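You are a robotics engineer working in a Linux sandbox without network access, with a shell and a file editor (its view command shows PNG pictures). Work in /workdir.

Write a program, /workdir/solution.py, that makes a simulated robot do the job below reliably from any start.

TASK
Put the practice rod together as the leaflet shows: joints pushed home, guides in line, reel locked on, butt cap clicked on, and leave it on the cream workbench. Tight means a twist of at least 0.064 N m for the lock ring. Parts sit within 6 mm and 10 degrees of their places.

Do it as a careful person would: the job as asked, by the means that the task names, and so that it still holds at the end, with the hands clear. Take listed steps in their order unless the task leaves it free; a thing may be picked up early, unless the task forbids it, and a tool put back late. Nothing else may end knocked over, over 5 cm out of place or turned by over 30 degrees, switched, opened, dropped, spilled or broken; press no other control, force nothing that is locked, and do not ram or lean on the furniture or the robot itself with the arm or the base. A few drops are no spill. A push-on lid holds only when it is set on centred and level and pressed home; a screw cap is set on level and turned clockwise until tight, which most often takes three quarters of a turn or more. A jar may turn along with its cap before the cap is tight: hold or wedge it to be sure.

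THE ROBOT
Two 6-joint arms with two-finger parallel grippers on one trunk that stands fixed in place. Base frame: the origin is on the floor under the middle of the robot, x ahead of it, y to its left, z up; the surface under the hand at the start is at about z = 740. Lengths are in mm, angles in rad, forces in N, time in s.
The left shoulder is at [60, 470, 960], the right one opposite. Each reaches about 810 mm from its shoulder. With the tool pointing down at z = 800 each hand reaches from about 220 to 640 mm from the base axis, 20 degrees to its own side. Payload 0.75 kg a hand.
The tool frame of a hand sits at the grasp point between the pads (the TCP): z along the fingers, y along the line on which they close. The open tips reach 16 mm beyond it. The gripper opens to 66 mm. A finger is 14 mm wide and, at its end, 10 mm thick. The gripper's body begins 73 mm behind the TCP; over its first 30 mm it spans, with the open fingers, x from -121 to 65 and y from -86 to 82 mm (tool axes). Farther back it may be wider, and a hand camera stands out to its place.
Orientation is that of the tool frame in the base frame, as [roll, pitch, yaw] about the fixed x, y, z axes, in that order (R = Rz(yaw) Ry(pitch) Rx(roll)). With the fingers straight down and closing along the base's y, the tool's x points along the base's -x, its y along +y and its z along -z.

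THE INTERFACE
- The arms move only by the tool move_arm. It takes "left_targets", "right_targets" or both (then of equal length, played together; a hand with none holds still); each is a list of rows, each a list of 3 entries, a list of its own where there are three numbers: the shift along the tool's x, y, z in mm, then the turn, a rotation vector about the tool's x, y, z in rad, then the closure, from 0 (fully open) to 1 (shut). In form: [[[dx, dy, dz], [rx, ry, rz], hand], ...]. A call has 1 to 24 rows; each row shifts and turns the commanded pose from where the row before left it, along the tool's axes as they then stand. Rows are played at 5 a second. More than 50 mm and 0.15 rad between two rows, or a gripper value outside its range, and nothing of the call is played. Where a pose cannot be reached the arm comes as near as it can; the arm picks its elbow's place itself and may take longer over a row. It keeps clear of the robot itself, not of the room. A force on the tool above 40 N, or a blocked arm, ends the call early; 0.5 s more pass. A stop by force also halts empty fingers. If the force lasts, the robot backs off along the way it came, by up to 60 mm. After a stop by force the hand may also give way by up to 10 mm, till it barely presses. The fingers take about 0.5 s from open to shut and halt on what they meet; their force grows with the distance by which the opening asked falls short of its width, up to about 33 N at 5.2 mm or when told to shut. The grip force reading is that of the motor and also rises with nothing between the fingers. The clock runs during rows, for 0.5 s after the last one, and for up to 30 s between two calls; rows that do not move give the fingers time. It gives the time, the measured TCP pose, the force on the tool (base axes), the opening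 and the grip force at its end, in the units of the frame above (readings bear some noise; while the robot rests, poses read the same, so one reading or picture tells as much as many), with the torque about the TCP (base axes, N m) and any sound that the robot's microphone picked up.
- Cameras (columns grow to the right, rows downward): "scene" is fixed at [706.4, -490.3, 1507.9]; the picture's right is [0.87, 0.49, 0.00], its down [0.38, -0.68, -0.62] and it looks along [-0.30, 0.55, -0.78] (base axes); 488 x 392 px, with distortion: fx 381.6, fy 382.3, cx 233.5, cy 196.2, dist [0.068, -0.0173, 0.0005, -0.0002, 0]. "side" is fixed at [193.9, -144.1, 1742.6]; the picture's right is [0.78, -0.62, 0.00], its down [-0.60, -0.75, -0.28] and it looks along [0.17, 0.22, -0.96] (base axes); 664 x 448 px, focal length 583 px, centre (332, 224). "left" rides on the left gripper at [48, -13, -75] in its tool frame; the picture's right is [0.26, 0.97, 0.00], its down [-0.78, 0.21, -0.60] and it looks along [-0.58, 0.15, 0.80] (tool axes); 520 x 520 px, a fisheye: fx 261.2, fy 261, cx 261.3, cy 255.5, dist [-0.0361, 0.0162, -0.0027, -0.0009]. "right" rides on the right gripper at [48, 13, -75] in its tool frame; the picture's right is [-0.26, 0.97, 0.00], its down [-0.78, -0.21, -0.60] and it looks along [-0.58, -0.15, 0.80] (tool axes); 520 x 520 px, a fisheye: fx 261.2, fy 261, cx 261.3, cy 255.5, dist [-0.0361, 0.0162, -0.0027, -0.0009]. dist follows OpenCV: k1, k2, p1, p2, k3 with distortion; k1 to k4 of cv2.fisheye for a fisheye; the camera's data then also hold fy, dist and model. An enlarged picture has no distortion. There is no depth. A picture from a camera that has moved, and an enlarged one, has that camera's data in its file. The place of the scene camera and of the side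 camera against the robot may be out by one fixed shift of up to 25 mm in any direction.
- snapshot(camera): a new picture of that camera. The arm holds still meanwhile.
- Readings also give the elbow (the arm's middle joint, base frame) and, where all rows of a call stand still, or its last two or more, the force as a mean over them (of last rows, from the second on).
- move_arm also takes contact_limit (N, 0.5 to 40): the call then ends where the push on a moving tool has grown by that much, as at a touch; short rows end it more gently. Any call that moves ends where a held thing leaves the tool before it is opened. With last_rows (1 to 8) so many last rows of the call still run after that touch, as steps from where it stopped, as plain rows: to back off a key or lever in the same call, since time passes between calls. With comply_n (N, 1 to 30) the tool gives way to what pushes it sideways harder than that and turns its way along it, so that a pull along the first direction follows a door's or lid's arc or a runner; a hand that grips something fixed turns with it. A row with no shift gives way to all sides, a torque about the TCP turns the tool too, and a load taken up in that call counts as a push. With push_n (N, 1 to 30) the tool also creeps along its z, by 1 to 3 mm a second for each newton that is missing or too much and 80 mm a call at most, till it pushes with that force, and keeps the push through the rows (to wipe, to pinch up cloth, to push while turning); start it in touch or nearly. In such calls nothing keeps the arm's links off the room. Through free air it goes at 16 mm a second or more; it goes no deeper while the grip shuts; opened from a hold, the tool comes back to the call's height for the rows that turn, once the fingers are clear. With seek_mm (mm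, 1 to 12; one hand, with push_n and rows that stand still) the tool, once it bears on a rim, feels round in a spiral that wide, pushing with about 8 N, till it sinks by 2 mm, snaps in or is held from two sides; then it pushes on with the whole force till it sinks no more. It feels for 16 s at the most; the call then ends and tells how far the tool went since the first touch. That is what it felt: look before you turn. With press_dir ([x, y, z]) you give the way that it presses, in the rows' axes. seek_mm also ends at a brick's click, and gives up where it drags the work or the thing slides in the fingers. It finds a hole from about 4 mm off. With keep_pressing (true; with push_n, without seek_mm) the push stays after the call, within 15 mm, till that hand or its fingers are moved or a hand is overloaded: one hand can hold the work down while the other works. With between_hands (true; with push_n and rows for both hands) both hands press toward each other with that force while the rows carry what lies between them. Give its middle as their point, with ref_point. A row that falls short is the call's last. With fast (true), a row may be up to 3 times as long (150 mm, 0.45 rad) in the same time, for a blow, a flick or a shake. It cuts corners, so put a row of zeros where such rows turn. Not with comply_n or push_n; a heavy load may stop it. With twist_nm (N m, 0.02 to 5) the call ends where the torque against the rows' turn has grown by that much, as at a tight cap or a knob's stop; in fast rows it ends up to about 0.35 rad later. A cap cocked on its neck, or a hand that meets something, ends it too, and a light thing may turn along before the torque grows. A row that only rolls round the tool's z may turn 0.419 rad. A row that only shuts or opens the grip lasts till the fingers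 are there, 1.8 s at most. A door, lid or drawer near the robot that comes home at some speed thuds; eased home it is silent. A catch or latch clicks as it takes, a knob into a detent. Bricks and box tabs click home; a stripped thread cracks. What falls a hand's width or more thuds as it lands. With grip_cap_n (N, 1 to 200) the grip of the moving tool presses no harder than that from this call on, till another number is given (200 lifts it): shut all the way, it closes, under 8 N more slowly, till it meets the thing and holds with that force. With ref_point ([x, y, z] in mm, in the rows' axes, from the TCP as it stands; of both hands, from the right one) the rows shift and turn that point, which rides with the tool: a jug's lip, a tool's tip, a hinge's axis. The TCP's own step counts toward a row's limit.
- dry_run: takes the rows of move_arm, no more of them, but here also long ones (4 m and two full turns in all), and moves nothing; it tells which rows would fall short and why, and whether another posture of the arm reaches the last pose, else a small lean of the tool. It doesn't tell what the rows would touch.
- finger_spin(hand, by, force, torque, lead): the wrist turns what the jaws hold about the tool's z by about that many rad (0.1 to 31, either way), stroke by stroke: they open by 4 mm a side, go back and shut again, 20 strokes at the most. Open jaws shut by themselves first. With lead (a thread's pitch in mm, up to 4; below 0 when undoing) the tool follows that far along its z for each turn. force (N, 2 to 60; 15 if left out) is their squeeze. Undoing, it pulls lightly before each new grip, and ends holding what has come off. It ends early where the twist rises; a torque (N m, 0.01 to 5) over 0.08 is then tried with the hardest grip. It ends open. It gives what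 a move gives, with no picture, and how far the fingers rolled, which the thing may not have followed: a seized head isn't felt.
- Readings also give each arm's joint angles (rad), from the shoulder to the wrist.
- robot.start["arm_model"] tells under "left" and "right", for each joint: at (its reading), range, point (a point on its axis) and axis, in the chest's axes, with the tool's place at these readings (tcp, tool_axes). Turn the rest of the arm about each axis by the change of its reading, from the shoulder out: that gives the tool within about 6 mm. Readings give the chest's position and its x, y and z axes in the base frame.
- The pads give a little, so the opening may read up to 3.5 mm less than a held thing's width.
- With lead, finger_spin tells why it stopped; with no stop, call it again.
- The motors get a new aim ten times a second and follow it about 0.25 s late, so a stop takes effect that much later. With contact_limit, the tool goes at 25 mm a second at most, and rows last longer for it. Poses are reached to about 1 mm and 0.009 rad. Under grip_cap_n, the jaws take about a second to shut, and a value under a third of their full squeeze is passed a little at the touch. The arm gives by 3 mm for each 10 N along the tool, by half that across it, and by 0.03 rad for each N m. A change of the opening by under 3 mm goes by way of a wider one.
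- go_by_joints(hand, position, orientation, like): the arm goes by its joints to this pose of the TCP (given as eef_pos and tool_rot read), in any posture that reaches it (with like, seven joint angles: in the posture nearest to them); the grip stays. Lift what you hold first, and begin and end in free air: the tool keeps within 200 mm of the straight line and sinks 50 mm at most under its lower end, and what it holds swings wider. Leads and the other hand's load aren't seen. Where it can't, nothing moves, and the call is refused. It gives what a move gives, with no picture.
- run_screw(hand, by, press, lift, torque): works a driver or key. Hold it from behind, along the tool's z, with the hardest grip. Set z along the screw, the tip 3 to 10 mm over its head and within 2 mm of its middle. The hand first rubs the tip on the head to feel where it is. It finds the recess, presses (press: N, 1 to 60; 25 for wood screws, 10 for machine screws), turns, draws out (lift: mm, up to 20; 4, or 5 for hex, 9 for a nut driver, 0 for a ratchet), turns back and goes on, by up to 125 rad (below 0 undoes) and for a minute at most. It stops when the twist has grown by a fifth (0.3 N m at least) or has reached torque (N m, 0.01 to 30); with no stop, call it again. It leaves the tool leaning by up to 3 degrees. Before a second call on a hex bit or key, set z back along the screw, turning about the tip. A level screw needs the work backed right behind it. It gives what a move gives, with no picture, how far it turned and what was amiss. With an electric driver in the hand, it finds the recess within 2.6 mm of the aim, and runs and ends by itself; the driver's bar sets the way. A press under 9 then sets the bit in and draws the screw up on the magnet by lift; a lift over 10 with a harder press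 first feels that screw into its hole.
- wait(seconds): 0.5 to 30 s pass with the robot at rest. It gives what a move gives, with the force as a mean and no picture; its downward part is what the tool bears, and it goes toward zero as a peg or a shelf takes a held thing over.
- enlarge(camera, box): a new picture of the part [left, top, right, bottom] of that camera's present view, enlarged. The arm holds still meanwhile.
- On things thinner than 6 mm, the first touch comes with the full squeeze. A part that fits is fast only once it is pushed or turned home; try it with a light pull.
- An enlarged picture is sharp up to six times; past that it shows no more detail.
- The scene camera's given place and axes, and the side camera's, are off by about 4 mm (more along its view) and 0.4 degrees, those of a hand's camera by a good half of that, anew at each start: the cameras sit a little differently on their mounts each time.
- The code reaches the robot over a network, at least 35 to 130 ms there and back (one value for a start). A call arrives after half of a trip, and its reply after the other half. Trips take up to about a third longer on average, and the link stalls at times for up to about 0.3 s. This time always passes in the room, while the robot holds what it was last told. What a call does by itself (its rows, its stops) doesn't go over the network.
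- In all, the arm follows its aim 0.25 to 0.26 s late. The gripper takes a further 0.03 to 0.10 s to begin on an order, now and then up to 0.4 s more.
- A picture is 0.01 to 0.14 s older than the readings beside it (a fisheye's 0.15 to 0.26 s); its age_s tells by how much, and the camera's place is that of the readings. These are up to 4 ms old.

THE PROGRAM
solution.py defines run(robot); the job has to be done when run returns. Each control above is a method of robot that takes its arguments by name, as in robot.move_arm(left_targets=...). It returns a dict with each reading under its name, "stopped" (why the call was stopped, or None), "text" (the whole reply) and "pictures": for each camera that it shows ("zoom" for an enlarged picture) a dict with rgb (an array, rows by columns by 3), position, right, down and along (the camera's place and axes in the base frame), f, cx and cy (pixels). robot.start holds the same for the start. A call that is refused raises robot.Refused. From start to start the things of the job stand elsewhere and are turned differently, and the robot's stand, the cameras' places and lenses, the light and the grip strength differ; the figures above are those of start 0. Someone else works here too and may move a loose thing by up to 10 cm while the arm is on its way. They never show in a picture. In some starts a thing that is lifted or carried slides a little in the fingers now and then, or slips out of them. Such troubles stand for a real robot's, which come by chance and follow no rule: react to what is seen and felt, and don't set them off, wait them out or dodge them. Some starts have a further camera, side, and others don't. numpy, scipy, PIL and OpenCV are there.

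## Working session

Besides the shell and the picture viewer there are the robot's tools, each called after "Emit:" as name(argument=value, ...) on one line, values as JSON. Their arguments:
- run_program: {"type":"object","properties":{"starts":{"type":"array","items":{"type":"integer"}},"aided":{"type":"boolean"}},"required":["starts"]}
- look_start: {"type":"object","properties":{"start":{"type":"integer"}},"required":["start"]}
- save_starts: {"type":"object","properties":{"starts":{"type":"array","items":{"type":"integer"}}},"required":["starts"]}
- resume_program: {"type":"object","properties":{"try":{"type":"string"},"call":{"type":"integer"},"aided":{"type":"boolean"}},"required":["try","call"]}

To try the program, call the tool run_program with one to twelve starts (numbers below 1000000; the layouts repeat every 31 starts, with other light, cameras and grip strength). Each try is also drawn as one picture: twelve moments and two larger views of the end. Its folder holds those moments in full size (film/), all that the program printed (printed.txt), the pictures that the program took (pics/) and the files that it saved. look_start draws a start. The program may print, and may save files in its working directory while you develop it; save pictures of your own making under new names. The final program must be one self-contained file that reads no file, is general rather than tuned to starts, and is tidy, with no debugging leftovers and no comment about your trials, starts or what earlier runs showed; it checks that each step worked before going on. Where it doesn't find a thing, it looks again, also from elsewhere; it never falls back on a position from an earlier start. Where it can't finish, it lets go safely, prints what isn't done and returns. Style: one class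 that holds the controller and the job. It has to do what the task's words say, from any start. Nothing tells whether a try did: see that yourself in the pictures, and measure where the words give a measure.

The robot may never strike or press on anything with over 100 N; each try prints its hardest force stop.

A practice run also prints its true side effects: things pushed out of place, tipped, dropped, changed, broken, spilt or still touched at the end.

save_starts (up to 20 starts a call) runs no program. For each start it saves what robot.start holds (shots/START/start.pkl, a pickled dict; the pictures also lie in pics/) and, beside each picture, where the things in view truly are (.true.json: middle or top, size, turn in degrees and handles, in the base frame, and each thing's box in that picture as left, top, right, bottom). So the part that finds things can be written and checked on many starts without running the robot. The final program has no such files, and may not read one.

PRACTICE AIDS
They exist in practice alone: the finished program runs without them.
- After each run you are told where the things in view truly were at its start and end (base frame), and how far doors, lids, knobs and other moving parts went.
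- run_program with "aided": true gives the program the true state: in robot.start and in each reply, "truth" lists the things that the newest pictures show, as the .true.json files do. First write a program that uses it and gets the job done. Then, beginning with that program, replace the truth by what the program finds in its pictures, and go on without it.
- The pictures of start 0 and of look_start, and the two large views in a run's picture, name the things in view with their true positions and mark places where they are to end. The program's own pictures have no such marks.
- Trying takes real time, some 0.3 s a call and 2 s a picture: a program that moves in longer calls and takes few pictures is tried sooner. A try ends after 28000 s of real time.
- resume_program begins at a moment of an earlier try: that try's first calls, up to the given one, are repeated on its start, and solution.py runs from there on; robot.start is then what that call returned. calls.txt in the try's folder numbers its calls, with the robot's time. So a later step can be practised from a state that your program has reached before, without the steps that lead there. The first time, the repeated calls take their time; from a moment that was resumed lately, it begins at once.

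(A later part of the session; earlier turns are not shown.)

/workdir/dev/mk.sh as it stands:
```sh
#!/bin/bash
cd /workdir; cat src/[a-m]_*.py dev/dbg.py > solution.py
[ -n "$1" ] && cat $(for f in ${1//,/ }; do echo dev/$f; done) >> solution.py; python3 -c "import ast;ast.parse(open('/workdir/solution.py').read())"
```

```bash
cd /workdir; cat src/g_job.py
```

```text
    # ------------------------------------------------------------ holding

    def carried(self, hand):
        return self.tool(hand) @ self.held[hand].H

    def grip_frame(self, hand):
        """The axes about which a held part can slide and swing between the pads."""
        T = self.tool(hand)
        x = (self.carried(hand) if self.held[hand].name in ORDER else T)[:3, 0]
        return pose(axes_xz(x, T[:3, 2]), at(T, PAD))

    def play_in_grip(self, hand):
        """By how much a held part usually shifts and turns along the axes of the grip."""
        return np.array((1, 0.4, 1.5, 0.1, 2, 0.5) if self.held[hand].name in ORDER else (1, 0.4, 1, 0.7, 1.5, 0.7))

    def holds(self, hand, rolled=0.0):
        """Sees how a part lies in the fingers now, and tells whether it does. Empty fingers are noted as such.

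        The part may have been rolled clockwise, as seen from the butt, by up to `rolled`.
        """
        part = self.held[hand]
        if self.width[hand] < 0.8:
            self.held[hand], self.search_near = None, self.tool(hand)[:2, 3]
            return False
        part.H = centred(part.name, part.H)
        view, shape = self.look(hand), self.shape(part.name)
        frame, tried = self.grip_frame(hand), []
        for swing in (0, -25, 25, -50, 50)[:5 if part.name in ORDER else 1]:
            T = spin(swing * DEG * frame[:3, 1], frame[:3, 3]) @ self.carried(hand) @ pose(turn(0, -rolled / 2))
            tried.append(fit(view, shape, T, frame, (2, 0.8, 2, 2 + rolled / 2 / DEG, 2, 0.7), self.screens(),
                             widths=(3, 6) if swing else (1, 2.2, 4, 8), enough=0.75))
            if best_fit(tried).merit > 0.68:
                break
        found = best_fit(tried)
        H = inv(self.tool(hand)) @ found.T
        off = at(H, CORE.get(part.name, grip_place(H) * X)) - PAD
        log('hold', hand, part.name, found.merit, found.colour, int(found.count), 'at', at(inv(H), PAD), 'off', off, 'dir', H[:3, 0], 'g', grip_roll(H) / DEG, 'w', self.width[hand], view=view, shape=shape, T=found.T)
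        if found.merit < min(0.7, MERIT[part.name]) - 0.17 or abs(off[1]) > 8 or norm(off) > 18 or self.width[hand] < 0.6 * part.width - 1:
            return False
        part.H = H
        return True

    def check_hold(self, hand, rolled=0.0):
        name = self.held[hand].name
        if not self.holds(hand, rolled):
            raise Setback(f'the {name} part has slipped in the {hand} hand')

    def take(self, hand, name, T):
        """Shuts the fingers on a part that stands at T."""
        H = inv(self.tool(hand)) @ T
        log('   before closing', at(inv(H), PAD), 'g', grip_roll(H) / DEG)
        self.grip(hand, 0, 4)
        if self.width[hand] < 0.8:
            raise Setback(f'the {hand} hand missed the {name} part')
        self.held[hand] = Bag(name=name, H=centred(name, H), width=self.width[hand])

    def withdraw(self):
        """Takes the working hand back by the way out that was noted; if it holds nothing, it opens first."""
        (hand, *shifts), self.way_out = self.way_out, None
        if not self.held[hand] and self.closure[hand] == 1:
            self.grip(hand, min(66, self.width[hand] + 26))
        for d in shifts:
            self.nudge(hand, d, step=6 if self.held[hand] else 12)

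    def let_go(self, hand):
        """Leaves what a hand holds on the bench."""
        self.held[hand], self.way_out = None, (hand, 75 * Z)
        self.withdraw()

    def part_with(self, hand):
        """While both hands hold the rod, takes the strain out of the arms and lets one hand go."""
        self.held[hand], self.way_out = None, (hand, -55 * self.tool(hand)[:3, 2])
        self.relax(*HANDS)
        self.withdraw()

    def clutter(self, name):
        """Balls that cover what lies on the bench, but for one part."""
        return np.vstack([at4(T, BULK[other]) for other, T in self.place.items() if other != name])

    def best_grip(self, hand, name, T, carrying=False):
        """The best way for a hand to pick a part up at T, with its cost; for carrying it far, a leaning one."""
        back, clutter, best = max(self.room.back, T[0, 3] + 50), self.clutter(name), Bag(cost=np.inf)
        for cost, grip in grips(name, name in self.strays, name == 'butt' and name in self.rod and hand == 'left'):
            G = grip(T)
            if all(posture(hand, shift(0, 0, up) @ G, 0.06) is not None for up in (0, 90)):
                B = at4(G, hand_balls(hand, OPENING[name]))
                cost += 5 * max(0, (B[:, 3] - leaflet_clearance(B, back)).max()) - 100 * carrying * norm(G[:2, 2])
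                cost += 20 * (name in FITTINGS and any(posture(hand, shift(0, 0, up) @ G, 0.18) is None for up in (0, 90)))
                if name in self.strays or name in FITTINGS:
                    cost += 3 * max(0, -apart(B, clutter))
                best = Bag(cost=cost, grip=grip) if cost < best.cost else best
        return best

    def pick(self, hand, name):
        """Lifts a part off the bench."""
        T = self.place[name]
        best = self.best_grip(hand, name, T, name in FITTINGS and hand != PICKER[name])
        if best.cost == np.inf:
            del self.place[name]
            raise Setback(f'the {name} part is out of reach')
        grip = best.grip
        core = CORE.get(name, grip_place(inv(grip(T)) @ T) * X)
        turns = np.array({'reel': (1, 12, 1), 'ring': (0.01, 1, 1), 'cap': (0.01, 1, 1)}.get(name, (4, 1.5, 1.5)))
        log('PICK', hand, name, T[:3, 3], 'cost', float(best.cost), 'z', grip(T)[:3, 2])
        self.closure[hand] = 0.0
        self.travel(hand, self.reach(hand, shift(0, 0, 72) @ grip(T), 1))
        expected, T = at(T, core), self.see(hand, name, T, (5, 5, 5, *turns), T @ shift(core))
        T = self.place[name] = T @ hood_roll([self.look(hand)], T, self.screens(), 180) if name == 'butt' and not self.fitted else T
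        if norm(at(T, core) - expected) > 30:
            raise Setback(f'the {name} part has been moved')
        self.closure[hand], self.way_out = 1 - OPENING[name] / 66, (hand, 65 * Z)
        self.move({hand: shift(0, 0, 34 if name == 'reel' else 22) @ grip(T)}, step=10)
        for attempt in range(3):
            T = self.place[name] = self.see(hand, name, T, (2, 2, 2, *turns / 2.5), T @ shift(core))
            off = (grip(T) - self.tool(hand))[:3, 3]
            log('   off', off)
            if abs(off[:2] @ self.tool(hand)[:2, 1]) < (1 if name == 'reel' else 3):
                break
            self.nudge(hand, 0.8 * off * [1, 1, 0], step=4)
        self.lower(hand, shift(0, 0, (grip(T) - self.planned(hand))[2, 3]) @ self.planned(hand) if name == 'reel' else grip(T))
        self.search_near = at(self.place.pop(name), core)[:2]
        self.take(hand, name, T)
        self.way_out = None
        self.nudge(hand, 25 * Z, step=8, rest=0)
        self.nudge(hand, 65 * Z)
        if not self.holds(hand):
            if self.held[hand]:
                self.nudge(hand, -84 * Z, step=10)
                self.let_go(hand)
            raise Setback(f'the {name} part has slipped in the {hand} hand')

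    def free_place(self, hand):
        """A pose on the bench for what a hand holds: clear of all else, and where it is easily picked up again."""
        part, room = self.held[hand], self.room
        load, clutter = at4(inv(part.H), self.load(hand)), self.clutter(part.name)
        length, middle = np.ptp(load[:, 0]), (load[:, 0].max() + load[:, 0].min()) / 2
        if part.name in ORDER:
            roll, height = grip_roll(part.H), 13 + 3 * ('reel' in self.fitted)
            roll += np.clip(np.copysign(np.pi / 2, roll) - roll, -0.5, 0.5)
            lie = pose(turn(1, -0.012 * (length > BUTT)) @ axes_xz(X, -Z) @ turn(0, -roll), (-middle, 0, height))
        else:
            lie = shift(0, 0, lying(part.name)[0]) @ lying(part.name)[1][0]
        sway, places = min(np.pi, (450 / max(length, 1)) ** 2), []
        low, high = (room.edge + 30, room.right + length / 2, -sway), (600, room.left - length / 2, sway)
        for (x, y, yaw), end in product(self.dice.uniform(low, high, (2500, 3)), (-1, 1)):
            T = pose(turn(2, yaw + end * np.pi / 2), (x, y, BENCH)) @ lie
            G = T @ inv(part.H)
            if all(posture(hand, shift(0, 0, up) @ G, 0.08) is not None for up in (0, 95)):
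                B, body = at4(T, load), at4(G, hand_balls(hand, OPENING[part.name]))
                inside = np.min([B[:, 0] - room.edge - 15, room.back - 30 - B[:, 0], room.left - B[:, 1], B[:, 1] - room.right] - B[:, 3])
                free = min(45, inside + 12, apart(B, clutter), 30 + apart(body, clutter), 30 + room_clearance(body[8:], room))
                places.append(Bag(T=T, cost=-3 * free + self.dice.random()))
        if not places:
            raise Setback(f'there is no place to put the {part.name} part')
        places = sorted(places, key=lambda place: place.cost)[:120]
        for place in places if self.next_part() else ():
            place.cost += min(200, self.best_grip(PICKER[part.name], part.name, place.T).cost)
        log('free place', *[(round(p.cost), p.T[:3, 3].round(), p.T[:2, 0]) for p in sorted(places, key=lambda place: place.cost)[:1]], len(places))
        return min(places, key=lambda place: place.cost).T

    def put_down(self, hand):
        """Lays what a hand holds on a free place of the bench, and sees that it lies there."""
        part, T = self.held[hand], self.free_place(hand)
        above = shift(0, 0, 95) @ spin(0.04 * np.cross(Z, T[:3, 0]) * (part.name in self.rod), T[:3, 3]) @ T
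        self.make_way(OTHER[hand], at4(T @ inv(part.H), self.load(hand)))
        if len(self.rod) > 3 and part.name in self.rod:
            self.park(OTHER[hand], STOW)
        ends = [self.reach(hand, above @ inv(part.H), 1)]
        flipped = [posture(hand, P @ inv(part.H), 0.15, -1) for P in (above, T)]
        ends += flipped[:all(q is not None for q in flipped)]
        self.travel(hand, min(ends, key=lambda q: effort(q - self.plan[hand]) - np.sign(q[4]) + self.dice.normal(0, self.failures)))
        self.way_out = hand, 60 * Z
        for up in (36, 20):
            if not self.holds(hand) and not self.held[hand]:
                raise Setback(f'the {part.name} part has slipped out of the {hand} hand')
            self.move({hand: shift(0, 0, up) @ T @ inv(part.H)}, step=6, swing=0.02)
        self.lower(hand, shift(0, 0, 7) @ T @ inv(part.H), 17)
        state(self, 'down', [hand])
        self.holds(hand)
        T, self.search_near = self.tool(hand) @ part.H, self.tool(hand)[:2, 3]
        self.strays.add(part.name)
        self.let_go(hand)
        spread = (4, 4, 4, 10, 1.5, 1.5) if part.name in ORDER else (3, 3, 3, 1.5, 1.5, 1.5)
        self.place[part.name] = self.see(hand, part.name, T, spread, T @ shift(CORE.get(part.name, 100 * X)))
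        self.laid_down = not self.next_part()

    def hand_over(self, giver, wanted):
        """The other hand takes the upright rod, as near to a wanted grip as the giver's hand allows."""
        taker, part, name = OTHER[giver], self.held[giver], wanted.name
        onward = shift(PITCH * (ORDER.index(name) - ORDER.index(part.name)), 0, 0)
        taken, swung = grip_place(part.H @ onward), (name == 'butt') * max(0, part.H[2, 0] - 0.3)
        s = taken + np.copysign(max(55 + 30 * swung, abs(wanted.s - taken)), wanted.s - taken)
        if abs(wanted.s - taken) < 40:
            if len(self.rod) < 3:
                return self.put_down(giver)
            s = taken - 60
        roll = aside(wanted.roll, grip_roll(part.H), (125 if name == 'butt' else 105) * DEG * (abs(s - taken) < 140))
        log('OVER', taker, name, float(s), roll / DEG)

        def grip_at(T, u):
            return grasp(T, s, T[:3, :3] @ turn(0, roll + wanted.play * u) @ Z, wanted.side, (10 + 5 * wanted.side) * DEG)

        def scene(u):
            G, H = grip_at(np.eye(4), u), inv(part.H @ onward)
            close = apart(*[at4(T, hand_balls(h, 20))[8:] for h, T in ((giver, H), (taker, G))])
            return {giver: [H, H @ shift(0, 0, -60), H], taker: [G @ shift(0, 0, -45), G]}, u * u + (max(0, 15 - close) / 3) ** 2

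        staged = self.stage(scene, (s + taken) / 2, -Z, [('right', LAYING)] * (taker == 'right' and not self.next_part()))
        self.travel(giver, staged[giver])
        self.check_hold(giver)
        self.closure[taker] = 1 - (50 if name == 'butt' else 40) / 66
        T, u = self.carried(giver) @ onward, staged['u']
        self.travel(taker, self.reach(taker, grip_at(T, u) @ shift(0, 0, -45), np.sign(staged[taker][4])), False)
        T = self.see(taker, name, T, (4, 4, 4, 3, 2, 2), T @ shift(s, 0, 0))
        self.way_out = taker, -45 * self.tool(taker)[:3, 2]
        self.move({taker: grip_at(T, u) @ shift(0, 0, -16)}, step=8)
        T = self.see(taker, name, T, (2, 2, 2, 2, 1, 1), T @ shift(s, 0, 0))
        self.move({taker: grip_at(T, u)}, step=5)
        self.take(taker, name, T)
        self.part_with(giver)
        self.check_hold(taker)

    # ------------------------------------------------------------ joining

    def relate(self, holder, points, doubt, eyes=HANDS, enough=0.77):
        """Sees two held parts together, and learns by what skew the worker's pose differs from its reading."""
        worker = OTHER[holder]
        skew = {holder: np.eye(4), worker: self.skew}
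        shape = {h: self.shape(self.held[h].name, 0, ['ring']) for h in HANDS}
        place = {h: skew[h] @ self.carried(h) for h in HANDS}
        frame = {h: skew[h] @ self.grip_frame(h) for h in HANDS}
        points = np.vstack([at(place[holder], points[0]), at(place[worker], points[1])])
        views = {h: self.look(h, at(inv(skew[h]), points)) for h in eyes}
        for h in eyes:
            views[h].T = skew[h] @ views[h].T
        around = [(skew[h] @ self.tool(h), fingers(self.width[h])) for h in HANDS]
        around += [(place[holder] @ SEATED, SHAPES['reel'])] * ('reel' in self.fitted)
        screens = {h: around + [(place[OTHER[h]], shape[OTHER[h]])] for h in HANDS}
        slide = {h: nudger(frame[h], np.multiply(self.play_in_grip(h), h in eyes)) for h in HANDS}
        T = {**place, **{h: fit(views[h], shape[h], place[h], frame[h], 0.7 * self.play_in_grip(h), screens[h], 1.2, (1, 3)).T
                         for h in eyes}}

        def sighting(eye, h):
            def poses(z):
                z = np.pad(z, ((0, 0), (0, 18 - z.shape[1])))
                M = slide[h](z[:, 6:12] if h == holder else z[:, 12:]) @ T[h]
                return M if h == eye else arm(z[:, :6]) @ M if h == worker else inv(arm(z[:, :6])) @ M

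            return views[eye], shape[h], poses, screens[h]

        own, other, tried = [sighting(h, h) for h in eyes], [sighting(h, OTHER[h]) for h in eyes], []
        for wider, tint in [(0, 0), *product((1, 3, 6), (1, 0))]:
            arm = nudger(shift(points.mean(0)), np.array([1, 1, 1, 0.4, 0.4, 0.4]) * doubt * max(1, wider))
            z, found = polish(own + other, np.r_[hunt(other, 1.2, tint) if wider else np.zeros(6), np.zeros(12)], 1.2)
            met = [f.edges * (f.count > 8) * min(1, f.count / (0.8 * first.count + 1))
                   for f, first in zip(found, tried[0].found if tried else found)]
            tried.append(Bag(merit=np.mean(met) - 0.004 * wider, least=min(met), found=found, skew=arm(z[None, :6])[0]))
            if wider and not tint and best_fit(tried).least > enough:
                break
        best = best_fit(tried)
        log('relate', np.array([f.edges for f in best.found]), [int(f.count) for f in best.found], np.array([t.merit for t in tried]))
        for i, h in enumerate(eyes): log(view=views[h], shape=shape[h], T=best.found[i].T, more=[(shape[OTHER[h]], best.found[i + len(eyes)].T)])
        if best.least < 0.4 or best.merit < 0.62:
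            raise Setback('the two parts are not seen together')
        self.skew = best.skew @ self.skew
        for h, f in zip(eyes, best.found):
            self.held[h].H = inv(skew[h] @ self.tool(h)) @ f.T
            views[h].T = best.skew @ views[h].T if h == worker else views[h].T
        return views

    def relation(self, holder):
        """The pose of the worker's part in the frame of the holder's."""
        return inv(self.carried(holder)) @ self.skew @ self.carried(OTHER[holder])

    def sight_joint(self, holder, doubt=1):
        """Sees how spigot and ferrule stand to each other, with the roll taken from the dots."""
        worker = OTHER[holder]
        views = self.relate(holder, ([168 * X], [34 * X]), doubt)
        for h, s, T, slide in ((holder, 173.4, self.carried(holder), 2), (worker, 29.8, self.skew @ self.carried(worker), 6)):
            part = self.held[h]
            dots = (find_dot(views[eye], part.name, T, s, slide) for eye in (holder, worker))
            dot = next((dot for dot in dots if dot is not None), None)
            if dot is not None:
                part.H, part.dotted = part.H @ pose(turn(0, dot[1])), True
                if abs(dot[1]) > 20 * DEG:
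                    raise Setback(f'the {part.name} part has rolled in the {h} hand')
                if h == worker and T[:3, 0] @ (T[:3, 3] - at(self.carried(holder), 190 * X)) < 0:
                    self.skew = shift(dot[0] * T[:3, 0]) @ self.skew
        M = self.relation(holder)
        log('   joint', M[:3, 3] - LENGTH * X, rotvec(M[:3, :3]) / DEG)
        return M

    def aimed(self, holder, goal, share=1.0):
        """The worker's pose that takes its part, by a share of the way, to `goal` in the frame of the holder's part."""
        A, M = inv(self.skew) @ self.carried(holder), self.relation(holder)
        return A @ between(M, goal, share) @ inv(M) @ inv(A) @ self.planned(OTHER[holder])

    def onward(self, holder, d):
        """The worker's planned pose, shifted by d in the axes of the holder's part."""
        return shift((inv(self.skew) @ self.carried(holder))[:3, :3] @ d) @ self.planned(OTHER[holder])

    def line_up(self, holder, goal, run_up, sight, doubt, tip=0):
        """Brings the worker's part to `goal`, till `sight()` finds it there within `doubt` (mm and degrees).

        Friction makes a joint's place depend on its way there, so each joint always comes from the side
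        from which it comes on the stroke that follows: from `run_up`.
        """
        worker, sides = OTHER[holder], None
        for attempt in range(10):
            G = self.aimed(holder, goal, 0.75 if attempt else 1)
            q = self.reach(worker, G)
            back = self.reach(worker, self.onward(holder, run_up) @ inv(self.planned(worker)) @ G) - q
            sides = np.sign(back) if sides is None else sides
            self.move({worker: q + sides * np.maximum(abs(back), 0.012)}, step=8, rest=0)
            self.move({worker: q}, step=5)
            error = gap(goal @ shift(tip, 0, 0), sight() @ shift(tip, 0, 0)) * [1, 1, 1, 1 / DEG, 1 / DEG, 1 / DEG]
            if norm(error / doubt) < 1 + 0.08 * attempt:
                return
        raise Setback(f'the {self.held[worker].name} part does not come into line')

    def approach(self, holder, staged, waiting, near, *way_out):
        """Takes the holder to its stage, and the worker by way of a waiting pose till its part is at `near`.

        The poses and the shifts of the way out are in the frame of the holder's part.
        """
        worker = OTHER[holder]
        self.travel(holder, staged[holder])
        self.check_hold(holder)
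        self.travel(worker, self.reach(worker, self.carried(holder) @ waiting, np.sign(staged[worker][4])), False)
        if self.held[worker]:
            self.check_hold(worker)
        self.skew, self.way_out = np.eye(4), (worker, *[self.carried(holder)[:3, :3] @ d for d in way_out])
        self.move({worker: self.carried(holder) @ near @ inv(self.held[worker].H if self.held[worker] else GRIP)}, step=8)

    def join(self, holder):
        """Pushes the spigot of the worker's part home in the ferrule of the holder's, dots in line."""
        worker = OTHER[holder]
        a, b = self.held[holder], self.held[worker]
        poses = {holder: [inv(a.H), inv(a.H) @ shift(0, 0, -70), shift(6, 0, 0) @ inv(a.H)],
                 worker: [shift(LENGTH + 45, 0, 0) @ inv(b.H), shift(PITCH - 12, 0, 0) @ inv(b.H)]}
        self.approach(holder, self.stage(lambda u: (poses, u * u), LENGTH, -Z), poses[worker][0], shift(LENGTH + 11, 0, 0), 45 * X)
        a.dotted = b.dotted = False
        self.sight_joint(holder, 4)

        def in_line(s):
            return pose(turn(0, -0.6 * self.twist), s * X)

        for attempt in range(4):
            self.line_up(holder, in_line(LENGTH + 4.5), 13 * X, lambda: self.sight_joint(holder), (4, 1.3, 1.3, 4, 3, 3))
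            if b.name == 'butt' and not b.dotted:
                sides = [unit(at(inv(self.carried(worker)), self.eye(h)[:3, 3])[1:]) for h in HANDS]
                b.H = b.H @ pose(turn(0, np.arctan2(*np.sum(sides, 0) * [1, -1])))
                raise Setback('the dot of the butt part is turned away from both cameras')
            if not (a.dotted and b.dotted):
                raise Setback(f'the dots of the {a.name} and {b.name} parts are not both seen')
            before = self.plan[worker]
            self.move({worker: self.onward(holder, (LENGTH - 7 - self.relation(holder)[0, 3]) * X)}, step=3)
            M = self.sight_joint(holder)
            if norm(M[1:3, 3]) < 1.5 and M[0, 3] < LENGTH - 2.5:
                break
            log('MISSED')
            self.move({worker: before}, step=5)
            self.sight_joint(holder, 1.5)
        else:
            raise Setback(f'the {b.name} spigot does not find its ferrule')
        clicks = self.clicks
        for depth in (14, 15.5, 17, 17.5):
            self.move({worker: self.aimed(holder, in_line(LENGTH - depth), 0.9)}, step=3)
            if abs(gap(self.sight_joint(holder), in_line(0))[3]) < 2.2 * DEG:
                break
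        for extra in (8, 12, 16, 20):
            home = self.onward(holder, (PITCH - extra - self.relation(holder)[0, 3]) * X)
            self.move({worker: home, holder: shift(0.4 * extra * self.carried(holder)[:3, 0]) @ self.planned(holder)}, step=4)
            state(self, 'pushed')
            self.relax(holder, worker)
            M = self.sight_joint(holder, 1.5)
            roll = rotvec(M[:3, :3])[0]
            if max(abs(roll), abs(self.twist + roll)) > 7 * DEG:
                raise Setback(f'the dots of the {a.name} and {b.name} parts are out of line')
            if M[0, 3] < PITCH + (1 if self.clicks > clicks else -0.15):
                self.rod.append(b.name)
                self.twist += roll
                return self.part_with(holder)
        raise Setback(f'the {b.name} spigot does not go home')
```

```bash
cd /workdir; cat src/h_fit.py; cat dev/fake.py | head -120
```

```text
    # ------------------------------------------------------ reel, ring, cap

    def sight_reel(self, doubt=1):
        """Sees how the reel stands to the seat. In more doubt, the roll of the rod is taken anew from the hood."""
        views = self.relate('left', ([150 * X, 250 * X + 80 * Z], [-TOE * X, TOE * X]), doubt, enough=0.55)
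        if doubt > 1.4:
            left, (tool, jaws) = self.screens()
            screens = [left, (self.skew @ tool, jaws), (self.skew @ self.carried('right'), SHAPES['reel'])]
            self.held['left'].H = self.held['left'].H @ hood_roll(views.values(), self.carried('left'), screens, 34)
        M = self.relation('left')
        log('   reel', gap(SEATED, M) * S6, 'toe', at(M, -TOE * X) - at(SEATED, -TOE * X))
        return M

    def fit_reel(self):
        """Lays the reel's foot on the seat of the upright rod, and slides its toe under the hood till it clicks."""
        butt, reel = self.held['left'], self.held['right']
        poses = {'left': [inv(butt.H)],
                 'right': [shift(20, 0, 35) @ SEATED @ inv(reel.H), shift(-15, 0, -5) @ SEATED @ inv(reel.H),
                           SEATED @ inv(reel.H) @ shift(0, 0, -70)]}
        self.approach('left', self.stage(lambda u: (poses, u * u), 190, -Z), poses['right'][0], shift(16, 0, 12) @ SEATED,
                      14 * X + 2 * Z, 6 * X + 25 * Z)
        self.sight_reel(4)
        for sideways in (1.9, 2.5, 1.2, 1.9, 0, 3.2):
            self.line_up('left', shift(9, sideways, 1) @ SEATED, 13 * X + 3 * Z, self.sight_reel, (4, 0.8, 1.5, 2.5, 1.5, 3), -TOE)
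            before, clicks = self.plan['right'], self.clicks
            self.move({'right': self.onward('left', (SEATED[0, 3] - self.relation('left')[0, 3]) * X - 3 * Z)}, step=3)
            for push in range(8):
                if self.clicks > clicks:
                    break
                short, aslant, _ = at(inv(SEATED) @ self.sight_reel(1.3), -TOE * X) + TOE * X
                if push > 1 and (short > 5 or short > 3 and aslant < sideways - 2):
                    break
                self.move({'right': self.onward('left', [-5, np.clip(sideways - 0.4 - aslant, -1, 1.5), -(push < 1)])}, step=3)
            if self.clicks > clicks or short < 0.5:
                self.fitted['reel'] = SEATED
                return self.part_with('right')
            log('REEL BLOCKED')
            self.move({'right': before}, step=5)
            self.sight_reel(1.5)
        raise Setback('the reel does not click under the hood')

    def sight_end(self, doubt=1):
        self.relate('left', ([200 * X, BUTT * X, *(LOCKED * X + AROUND)], AROUND), doubt, ['right'])
        M = self.relation('left')
        log('   end', M[:3, 3], 'dir', M[1:3, 0] / DEG)
        return M

    def coaxial(self, s):
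        """The right hand's ring or cap on the rod's axis, its mouth at s, rolled as it is."""
        return pose(axes_xz(X, self.relation('left')[:3, 2]), s * X)

    def face_end(self, name):
        """Brings the right hand, with the ring or the cap or empty, in front of the butt's end."""
        butt, H = self.held['left'], self.held['right'].H if self.held['right'] else GRIP

        def scene(u):
            stops = ((336, H), (245, H), (240, GRIP if name == 'ring' else H))
            return {'left': [inv(butt.H)], 'right': [pose(turn(0, 2 * u), s * X) @ inv(M) for s, M in stops]}, 0

        staged = self.stage(scene, 230, unit([0, -1, -0.3]))
        self.approach('left', staged, scene(staged['u'])[0]['right'][0], pose(turn(0, 2 * staged['u']), 333 * X), 60 * X)

    def thread_on(self, name):
        """Leads the ring or the cap over the end of the butt."""
        self.face_end(name)
        self.sight_end(4)
        for attempt in range(4):
            self.line_up('left', self.coaxial(BUTT + 6), 13 * X, self.sight_end, (4, 1.2, 1.2, 90, 2.5, 2.5))
            before = self.plan['right']
            self.move({'right': self.onward('left', (BUTT - 10 - self.relation('left')[0, 3]) * X)}, step=3)
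            M = self.sight_end()
            if M[0, 3] < BUTT - 2.5 and norm(M[1:3, 3]) < 3:
                return
            log('END MISSED')
            self.move({'right': before}, step=5)
            self.sight_end(1.5)
        raise Setback(f'the {name} does not go over the end of the butt')

    def roll(self, hand, by, step, **options):
        """Rolls a hand about its own axis. Tells whether that was stopped."""
        count = int(np.ceil(abs(by) / step))
        row = [[0, 0, 0], [0, 0, by / count], self.closure[hand]]
        self.note(self.robot.move_arm(**{hand + '_targets': [row] * count}, **options))
        self.aim[hand], self.plan[hand] = (q + by * np.eye(6)[5] for q in (self.aim[hand], self.plan[hand]))
        log('   roll', by, self.joints[hand][5], bool(self.reply['stopped']), 'Mz %.3f' % (self.reply[hand + '_moment'] @ self.tool(hand)[:3, 2]))
        if self.reply['stopped']:
            self.aim[hand][5], self.plan[hand][5] = self.joints[hand][5], self.angles(hand)[5]
        return bool(self.reply['stopped'])

    def sight_ring(self, doubt=1):
        """Sees how far the ring has run down the thread, and where the rod stands from the right hand."""
        T, ring, seat = inv(self.skew) @ self.carried('left'), self.fitted['ring'], SHAPES['butt'][:1]
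        frame, screens = T @ ring, self.screens() + [(T @ SEATED, SHAPES['reel'])]
        view, shape = self.look('right', at(frame, np.vstack([AROUND, 35 * X, -45 * X]))), seat + placed(SHAPES['ring'], ring)
        seen = fit(view, shape, T, frame, np.array([2.5, 2.5, 2.5, 0.01, 1.5, 1.5]) * doubt, screens, 1.2, (1, 2, 4), 0.85)
        if seen.merit < 0.62:
            log('   ring?', seen.merit, view=view, shape=shape, T=seen.T)
            raise Setback('the ring is not seen on the rod')
        moved, slid = nudger(seen.T @ ring, (1, 1, 1, 0.01, 0.5, 0.5)), nudger(np.eye(4), (1.5, 0, 0, 0, 0, 0))
        z, found = polish([(view, seat, lambda z: moved(z[:, :6]) @ seen.T, screens + [(seen.T @ ring, SHAPES['ring'])]),
                           (view, SHAPES['ring'], lambda z: moved(z[:, :6]) @ seen.T @ ring @ slid(z[:, [6] * 6]),
                            screens + [(seen.T, seat)])], np.zeros(7), 1.2)
        self.skew = self.carried('left') @ inv(found[0].T)
        self.fitted['ring'] = shift(np.clip(ring[0, 3] + z[6], LOCKED - 0.5, THREAD + 1), 0, 0)
        log('   ring', ring[0, 3], ring[0, 3] + 1.5 * z[6], seen.merit, found[0].edges, found[1].edges, view=view, shape=seat, T=found[0].T, more=[(SHAPES['ring'], found[1].T)])
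        return found[1].T

    def face_ring(self, distance=0, doubt=1):
        """Brings the right wrist in line with the ring on the rod."""
        for attempt in range(5):
            ring, tool = self.sight_ring(1 if attempt else doubt), self.tool('right')
            goal = pose(axes_xz(ring[:3, 0], -tool[:3, 0]), at(ring, distance * X)) @ inv(GRIP)
            off = gap(tool, goal)
            log('   off', off * S6)
            if norm(off[:3]) > 2 or norm(off[3:]) > 4 * DEG:
                self.move({'right': between(tool, goal, 0.85) @ inv(tool) @ self.planned('right')}, step=5, swing=0.05)
            if norm(off[:3]) < 4 and norm(off[3:]) < 6 * DEG:
                return
        raise Setback('the right hand does not come in line with the ring')

    def regrip_ring(self):
        """Rolls the open fingers back, and takes the ring anew."""
        self.face_ring()
        self.roll('right', -2.5 - self.plan['right'][5], 0.4)
        self.face_ring()
        self.grip('right', 0, 4)

    def turn_ring(self, by):
        """Turns the ring on. Gives the twist that the wrist feels then, and by how much the rod has turned along.

        A long turn stops where the twist grows; a short one doesn't, since such a stop turns the ring back a little.
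        """
        before, roll = self.joints['right'][5], grip_roll(self.held['left'].H)
        stopped = self.roll('right', by, 0.25, twist_nm=0.1) if by > NOTCH else self.roll('right', by, 0.08)
        twist = self.reply['right_moment'] @ -self.tool('right')[:3, 2]
        self.check_hold('left', NOTCH)
        along = wrap(grip_roll(self.held['left'].H) - roll)
        self.fitted['ring'] = shift(self.fitted['ring'][0, 3] - LEAD * (self.joints['right'][5] - before - along), 0, 0)
        return Bag(stopped=stopped, twist=twist, along=along)

    def release_ring(self):
        self.grip('right', 44, 4)
        if abs(self.aim['right'] - self.joints['right'])[5] > 0.04:
            self.aim['right'][5], self.plan['right'][5] = self.joints['right'][5], self.angles('right')[5]

    def fit_ring(self):
        """Sets the ring on the thread of the reel seat, and tightens it."""
        self.thread_on('ring')
        for s in (258, THREAD - 2, THREAD - 5):
            self.move({'right': self.aimed('left', self.coaxial(s), 0.9)}, step=4)
            seen = self.sight_end()[0, 3]
            if seen < THREAD + 1.2:
                break
        if seen > THREAD + 4:
            raise Setback('the ring does not reach the thread')
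        self.move({'right': self.aimed('left', shift(-3, 0, 0) @ self.relation('left') @ pose(turn(0, -0.5)))}, step=4)
        self.held['right'], self.fitted['ring'] = None, shift(THREAD, 0, 0)
        self.release_ring()
        self.tighten_ring()

    def return_to_ring(self):
        self.closure['right'] = 1 - OPENING['ring'] / 66
        self.face_end('ring')
        self.face_ring(38, 2)
        self.tighten_ring()

    def tighten_ring(self):
        """Screws the ring over the heel of the reel's foot, at last by notches, till it is tight.

        Then the wrist feels the twist, and the rod turns along in the other hand or the fingers slide on the ring.
        """
        wary = stiff = back = 0
        for stroke in range(12):
            self.regrip_ring()
            while self.plan['right'][5] < 2.6:
                left = (self.fitted['ring'][0, 3] - LOCKED) / LEAD
                felt = self.turn_ring(NOTCH if wary > 0 else max(NOTCH, min(left - 2.5, 2.8 - self.plan['right'][5])))
                wary, stiff = 5 if felt.stopped else wary - 1, (stiff + 1) * (felt.twist > 0.1)
                along, back = felt.along + back, min(0, felt.along)
                if left < 5 and felt.twist > TIGHT and (along > 0.36 * NOTCH or stiff > 10):
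                    self.fitted['ring'], self.locked = shift(LOCKED, 0, 0), True
                    break
                if along > 0.7 * NOTCH:
                    self.release_ring()
                    raise Setback('the rod turns along with the lock ring before that is tight')
            self.release_ring()
            if self.locked:
                return self.withdraw()
        raise Setback('the lock ring does not get tight')

    def fit_cap(self):
        """Presses the cap on till it clicks."""
        self.thread_on('cap')
        clicks = self.clicks
        for push in range(9):
            counter = shift(2 * self.carried('left')[:3, 0]) @ self.planned('left')
            self.move({'right': self.onward('left', -4 * X), 'left': counter}, step=3)
            if self.clicks > clicks:
                self.fitted['cap'] = shift(CAPPED, 0, 0)
                return self.part_with('right')
            if norm(self.sight_end(1.5)[1:3, 3]) > 3.5:
                break
        raise Setback('the cap does not click on')
"""kinematic dry run of solution.py: python3 fake.py START.. (vision stubbed)"""
import sys,os,time,pickle,json,glob
os.environ['OMP_NUM_THREADS']='1'
src=open('/workdir/solution.py').read(); exec(src)
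from common import load,truth
D='/tmp/fk%s'%sys.argv[1]; os.makedirs(D,exist_ok=True); os.chdir(D)
class Fake:
    Refused=KeyError
    def __init__(s,n):
        s.start=dict(load(n)); s.start['truth']=[dict(v,name=k) for k,v in truth(n).items()]; s.q={}; s.w={h:66. for h in HANDS}; s.t=0; s.calls=0
        for h in HANDS: s.q[h]=np.array(s.start[h+'_joint angles'])[[0,1,3,4,5,6]]*s.sg(h)
    def sg(s,h): return np.array([-SIDE[h],1,1,-SIDE[h],1,-SIDE[h]])
    def out(s):
        r=dict(stopped=None,text='',clock=s.t); s.calls+=1
        for h in HANDS: r.update({h+'_joint angles':np.insert(s.q[h]*s.sg(h),2,0).tolist(),h+'_width':s.w[h],h+'_grasp_force':32,h+'_force':[0,0,0],h+'_moment':[0.,0.,0.]})
        return r
    def move_arm(s,**k):
        for h in HANDS:
            rows=k.get(h+'_targets',[])
            T=forward(h,s.q[h]); assert len(rows)<=24
            for d,r,c in rows:
                assert norm(np.array(d))<=50 and norm(np.array(r))<=(.15 if any(d) or any(r[:2]) else .419),(d,r)
                T=T@pose(rot(r),d); s.w[h]=max(4,66*(1-c))
                Q=[q for q in (posture(h,T,-.21,b) for b in (1,-1)) if q is not None]; assert Q,(h,T)
                s.q[h]=min(Q,key=lambda q:norm(q-s.q[h]))
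            if rows: n=len(rows)
        s.t+=n*.2+.6; return s.out()
    def go_by_joints(s,hand,like,**k): s.q[hand]=np.delete(like,2)*s.sg(hand); s.t+=2; return s.out()
    def wait(s,**k): return s.out()
    def enlarge(s,camera,box): return dict(text='',pictures={'zoom':s.start['pictures'][camera]})
    def finger_spin(s,hand,**k): s.w[hand]=36; return s.out()
    def snapshot(s,camera): s.calls+=1; return dict(text='',pictures=s.start['pictures'],truth=s.start['truth'])
def buttT(t):
    a=np.radians(t['yaw']); x=heading(a)
    if x[1]>0: x=-x
    z=np.cross(Z,-x)
    return pose(axes_xz(x,z),np.array([*t['centre'][:2],766])-138.5*x-0.5*z)
def reelT(t):
    r=t['small fly reel']; pv=[v for k,v in t.items() if 'spool' in k][0]['pivot']; d=np.subtract(r['centre'][:2],pv[:2]); z=-heading(np.arctan2(d[1],d[0]))
    return pose(np.column_stack([np.cross(Z,z),Z,z]),np.array([*pv[:2],757])-HUB[2]*z)
def world(n):
    t=truth(n); W={'rest':restT(t['section rest']),'butt':buttT(t['cork-gripped butt section']),'reel':reelT(t)}
    for k,v in (('ring','lock ring'),('cap','butt cap')): W[k]=pose(axes_xz(Z,X),[*t[v]['centre'][:2],740])
    for k in SLOTS: W[k]=W['rest']@SLOTS[k]
    return W,t['cream workbench']['top'][0]-340
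G=Bag(); TROUBLE=float(os.environ.get('TROUBLE',0))
def stub():
    R=RodBuilder
    def cal(s):
        for h in HANDS: s.park(h)
        s.find(['rest']); T=s.place['rest']
        for h in HANDS:
            for q in s.sight_poses(h,T[:3,3]): s.travel(h,q)
            s.park(h)
        s.place = {'rest': T, **{name: T @ slot for name, slot in SLOTS.items()}}
        s.room.edge, s.search_near, s.calibrated = G.edge, np.array([470, -120]), True
    R.calibrate=cal
    def spot(s,hand,view,name):
        T=G.W[name]; P=at(T,[BULK[name][:,:3].mean(0)]) if name not in ORDER else at(T,BULK[name][[1,5,-2],:3])
        if norm(project(view,P)-view.c).max()<225 and norm(P-view.T[:3,3]).max()<560 and not any(hides(f,s.mount[hand][:3,3],at(inv(s.tool(hand)),P)).any() for f in fingers(55)): return T
    R.spot=spot
    def see(s,hand,name,T,*a,**k):
        if name not in s.place and not any(p and p.name in s.rod and name in s.rod for p in s.held.values()): G.W[name]=T
        return T
    R.see=see
    def holds(s,h,rolled=0):
        if G.r.random()<TROUBLE:
            p=s.held[h]; name=s.rod[-1] if p.name in s.rod else p.name; c=np.clip(s.tool(h)[:2,3]+G.r.normal(0,50,2),(G.edge+70,-400),(560,400))
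            yaw=G.r.uniform(-3,3) if len(s.load(h))<25 else G.r.choice([-1.57,1.57])+G.r.normal(0,.2)
            L=lying(name); G.W[name]=pose(turn(2,yaw),(*c,740+(L[0] if name in FITTINGS else 12 if name=='butt' else 5)))@L[1][G.r.integers(2)*(name in ORDER)]
            log('DROP',name,c,yaw); s.held[h]=None; s.search_near=s.tool(h)[:2,3]; return False
        return True
    R.holds=holds
    R.relate=lambda *a,**k:{h:None for h in HANDS}
    globals()['find_dot']=lambda *a:np.zeros(2); globals()['hood_roll']=lambda *a:np.eye(4)
    _l=log
    globals()['log']=lambda *a,view=None,**k:_l(*a)
    _i=R.__init__; _n=R.note
    def init(s,r): _i(s,r); s.lag={h:np.zeros((2,6)) for h in HANDS}
    def note(s,r): _n(s,r); s.clicks+=1
    R.__init__=init; R.note=note
    R.sight_ring=lambda s,d=1:inv(s.skew)@s.carried('left')@s.fitted['ring']
    _t=R.turn_ring
    def tr(s,by):
        f=_t(s,by)
        if s.fitted['ring'][0,3]<=LOCKED: f.twist,f.along=.15,.2
        return f
    R.turn_ring=tr
stub()
import io,contextlib,re
for n in map(int,sys.argv[1:]):
    if os.path.exists('log.txt'): os.remove('log.txt')
    f=Fake(n%31); t=time.time(); G.W,G.edge=world(n%31); G.r=np.random.default_rng(n); o=io.StringIO()
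    with contextlib.redirect_stdout(o): run(f)
    L=open('log.txt').read().split('\n'); os.system(f'cp log.txt /tmp/fake{n}.txt')
    print(n,o.getvalue().strip()[:150].replace('The rod is put together and lies on the bench.','ok'),'sim %.0f cpu %.0f'%(f.t,time.time()-t),'st',' '.join('%.0f'%float(l.split()[2]) for l in L if ' stage ' in l),
      'look',sum(' lookout ' in l for l in L),'picks',*['%s%s:%s'%(l.split()[2][0],l.split()[3],l.split('cost ')[1].split('.')[0]) for l in L if ' PICK ' in l and (l.split()[3] not in SECTIONS or float(l.split('cost ')[1].split()[0])>30)],
      'free',*[re.search(r'\((-?\d+)',l).group(1) for l in L if 'free place' in l],*['\n   '+l[:150] for l in L if 'SETBACK' in l or 'DROP' in l],flush=True)
```

```bash
cd /workdir; bash dev/mk.sh; cp -r src bak/src_ctx11; cp solution.py bak/solution_049.py
```

```text
(no output)
```

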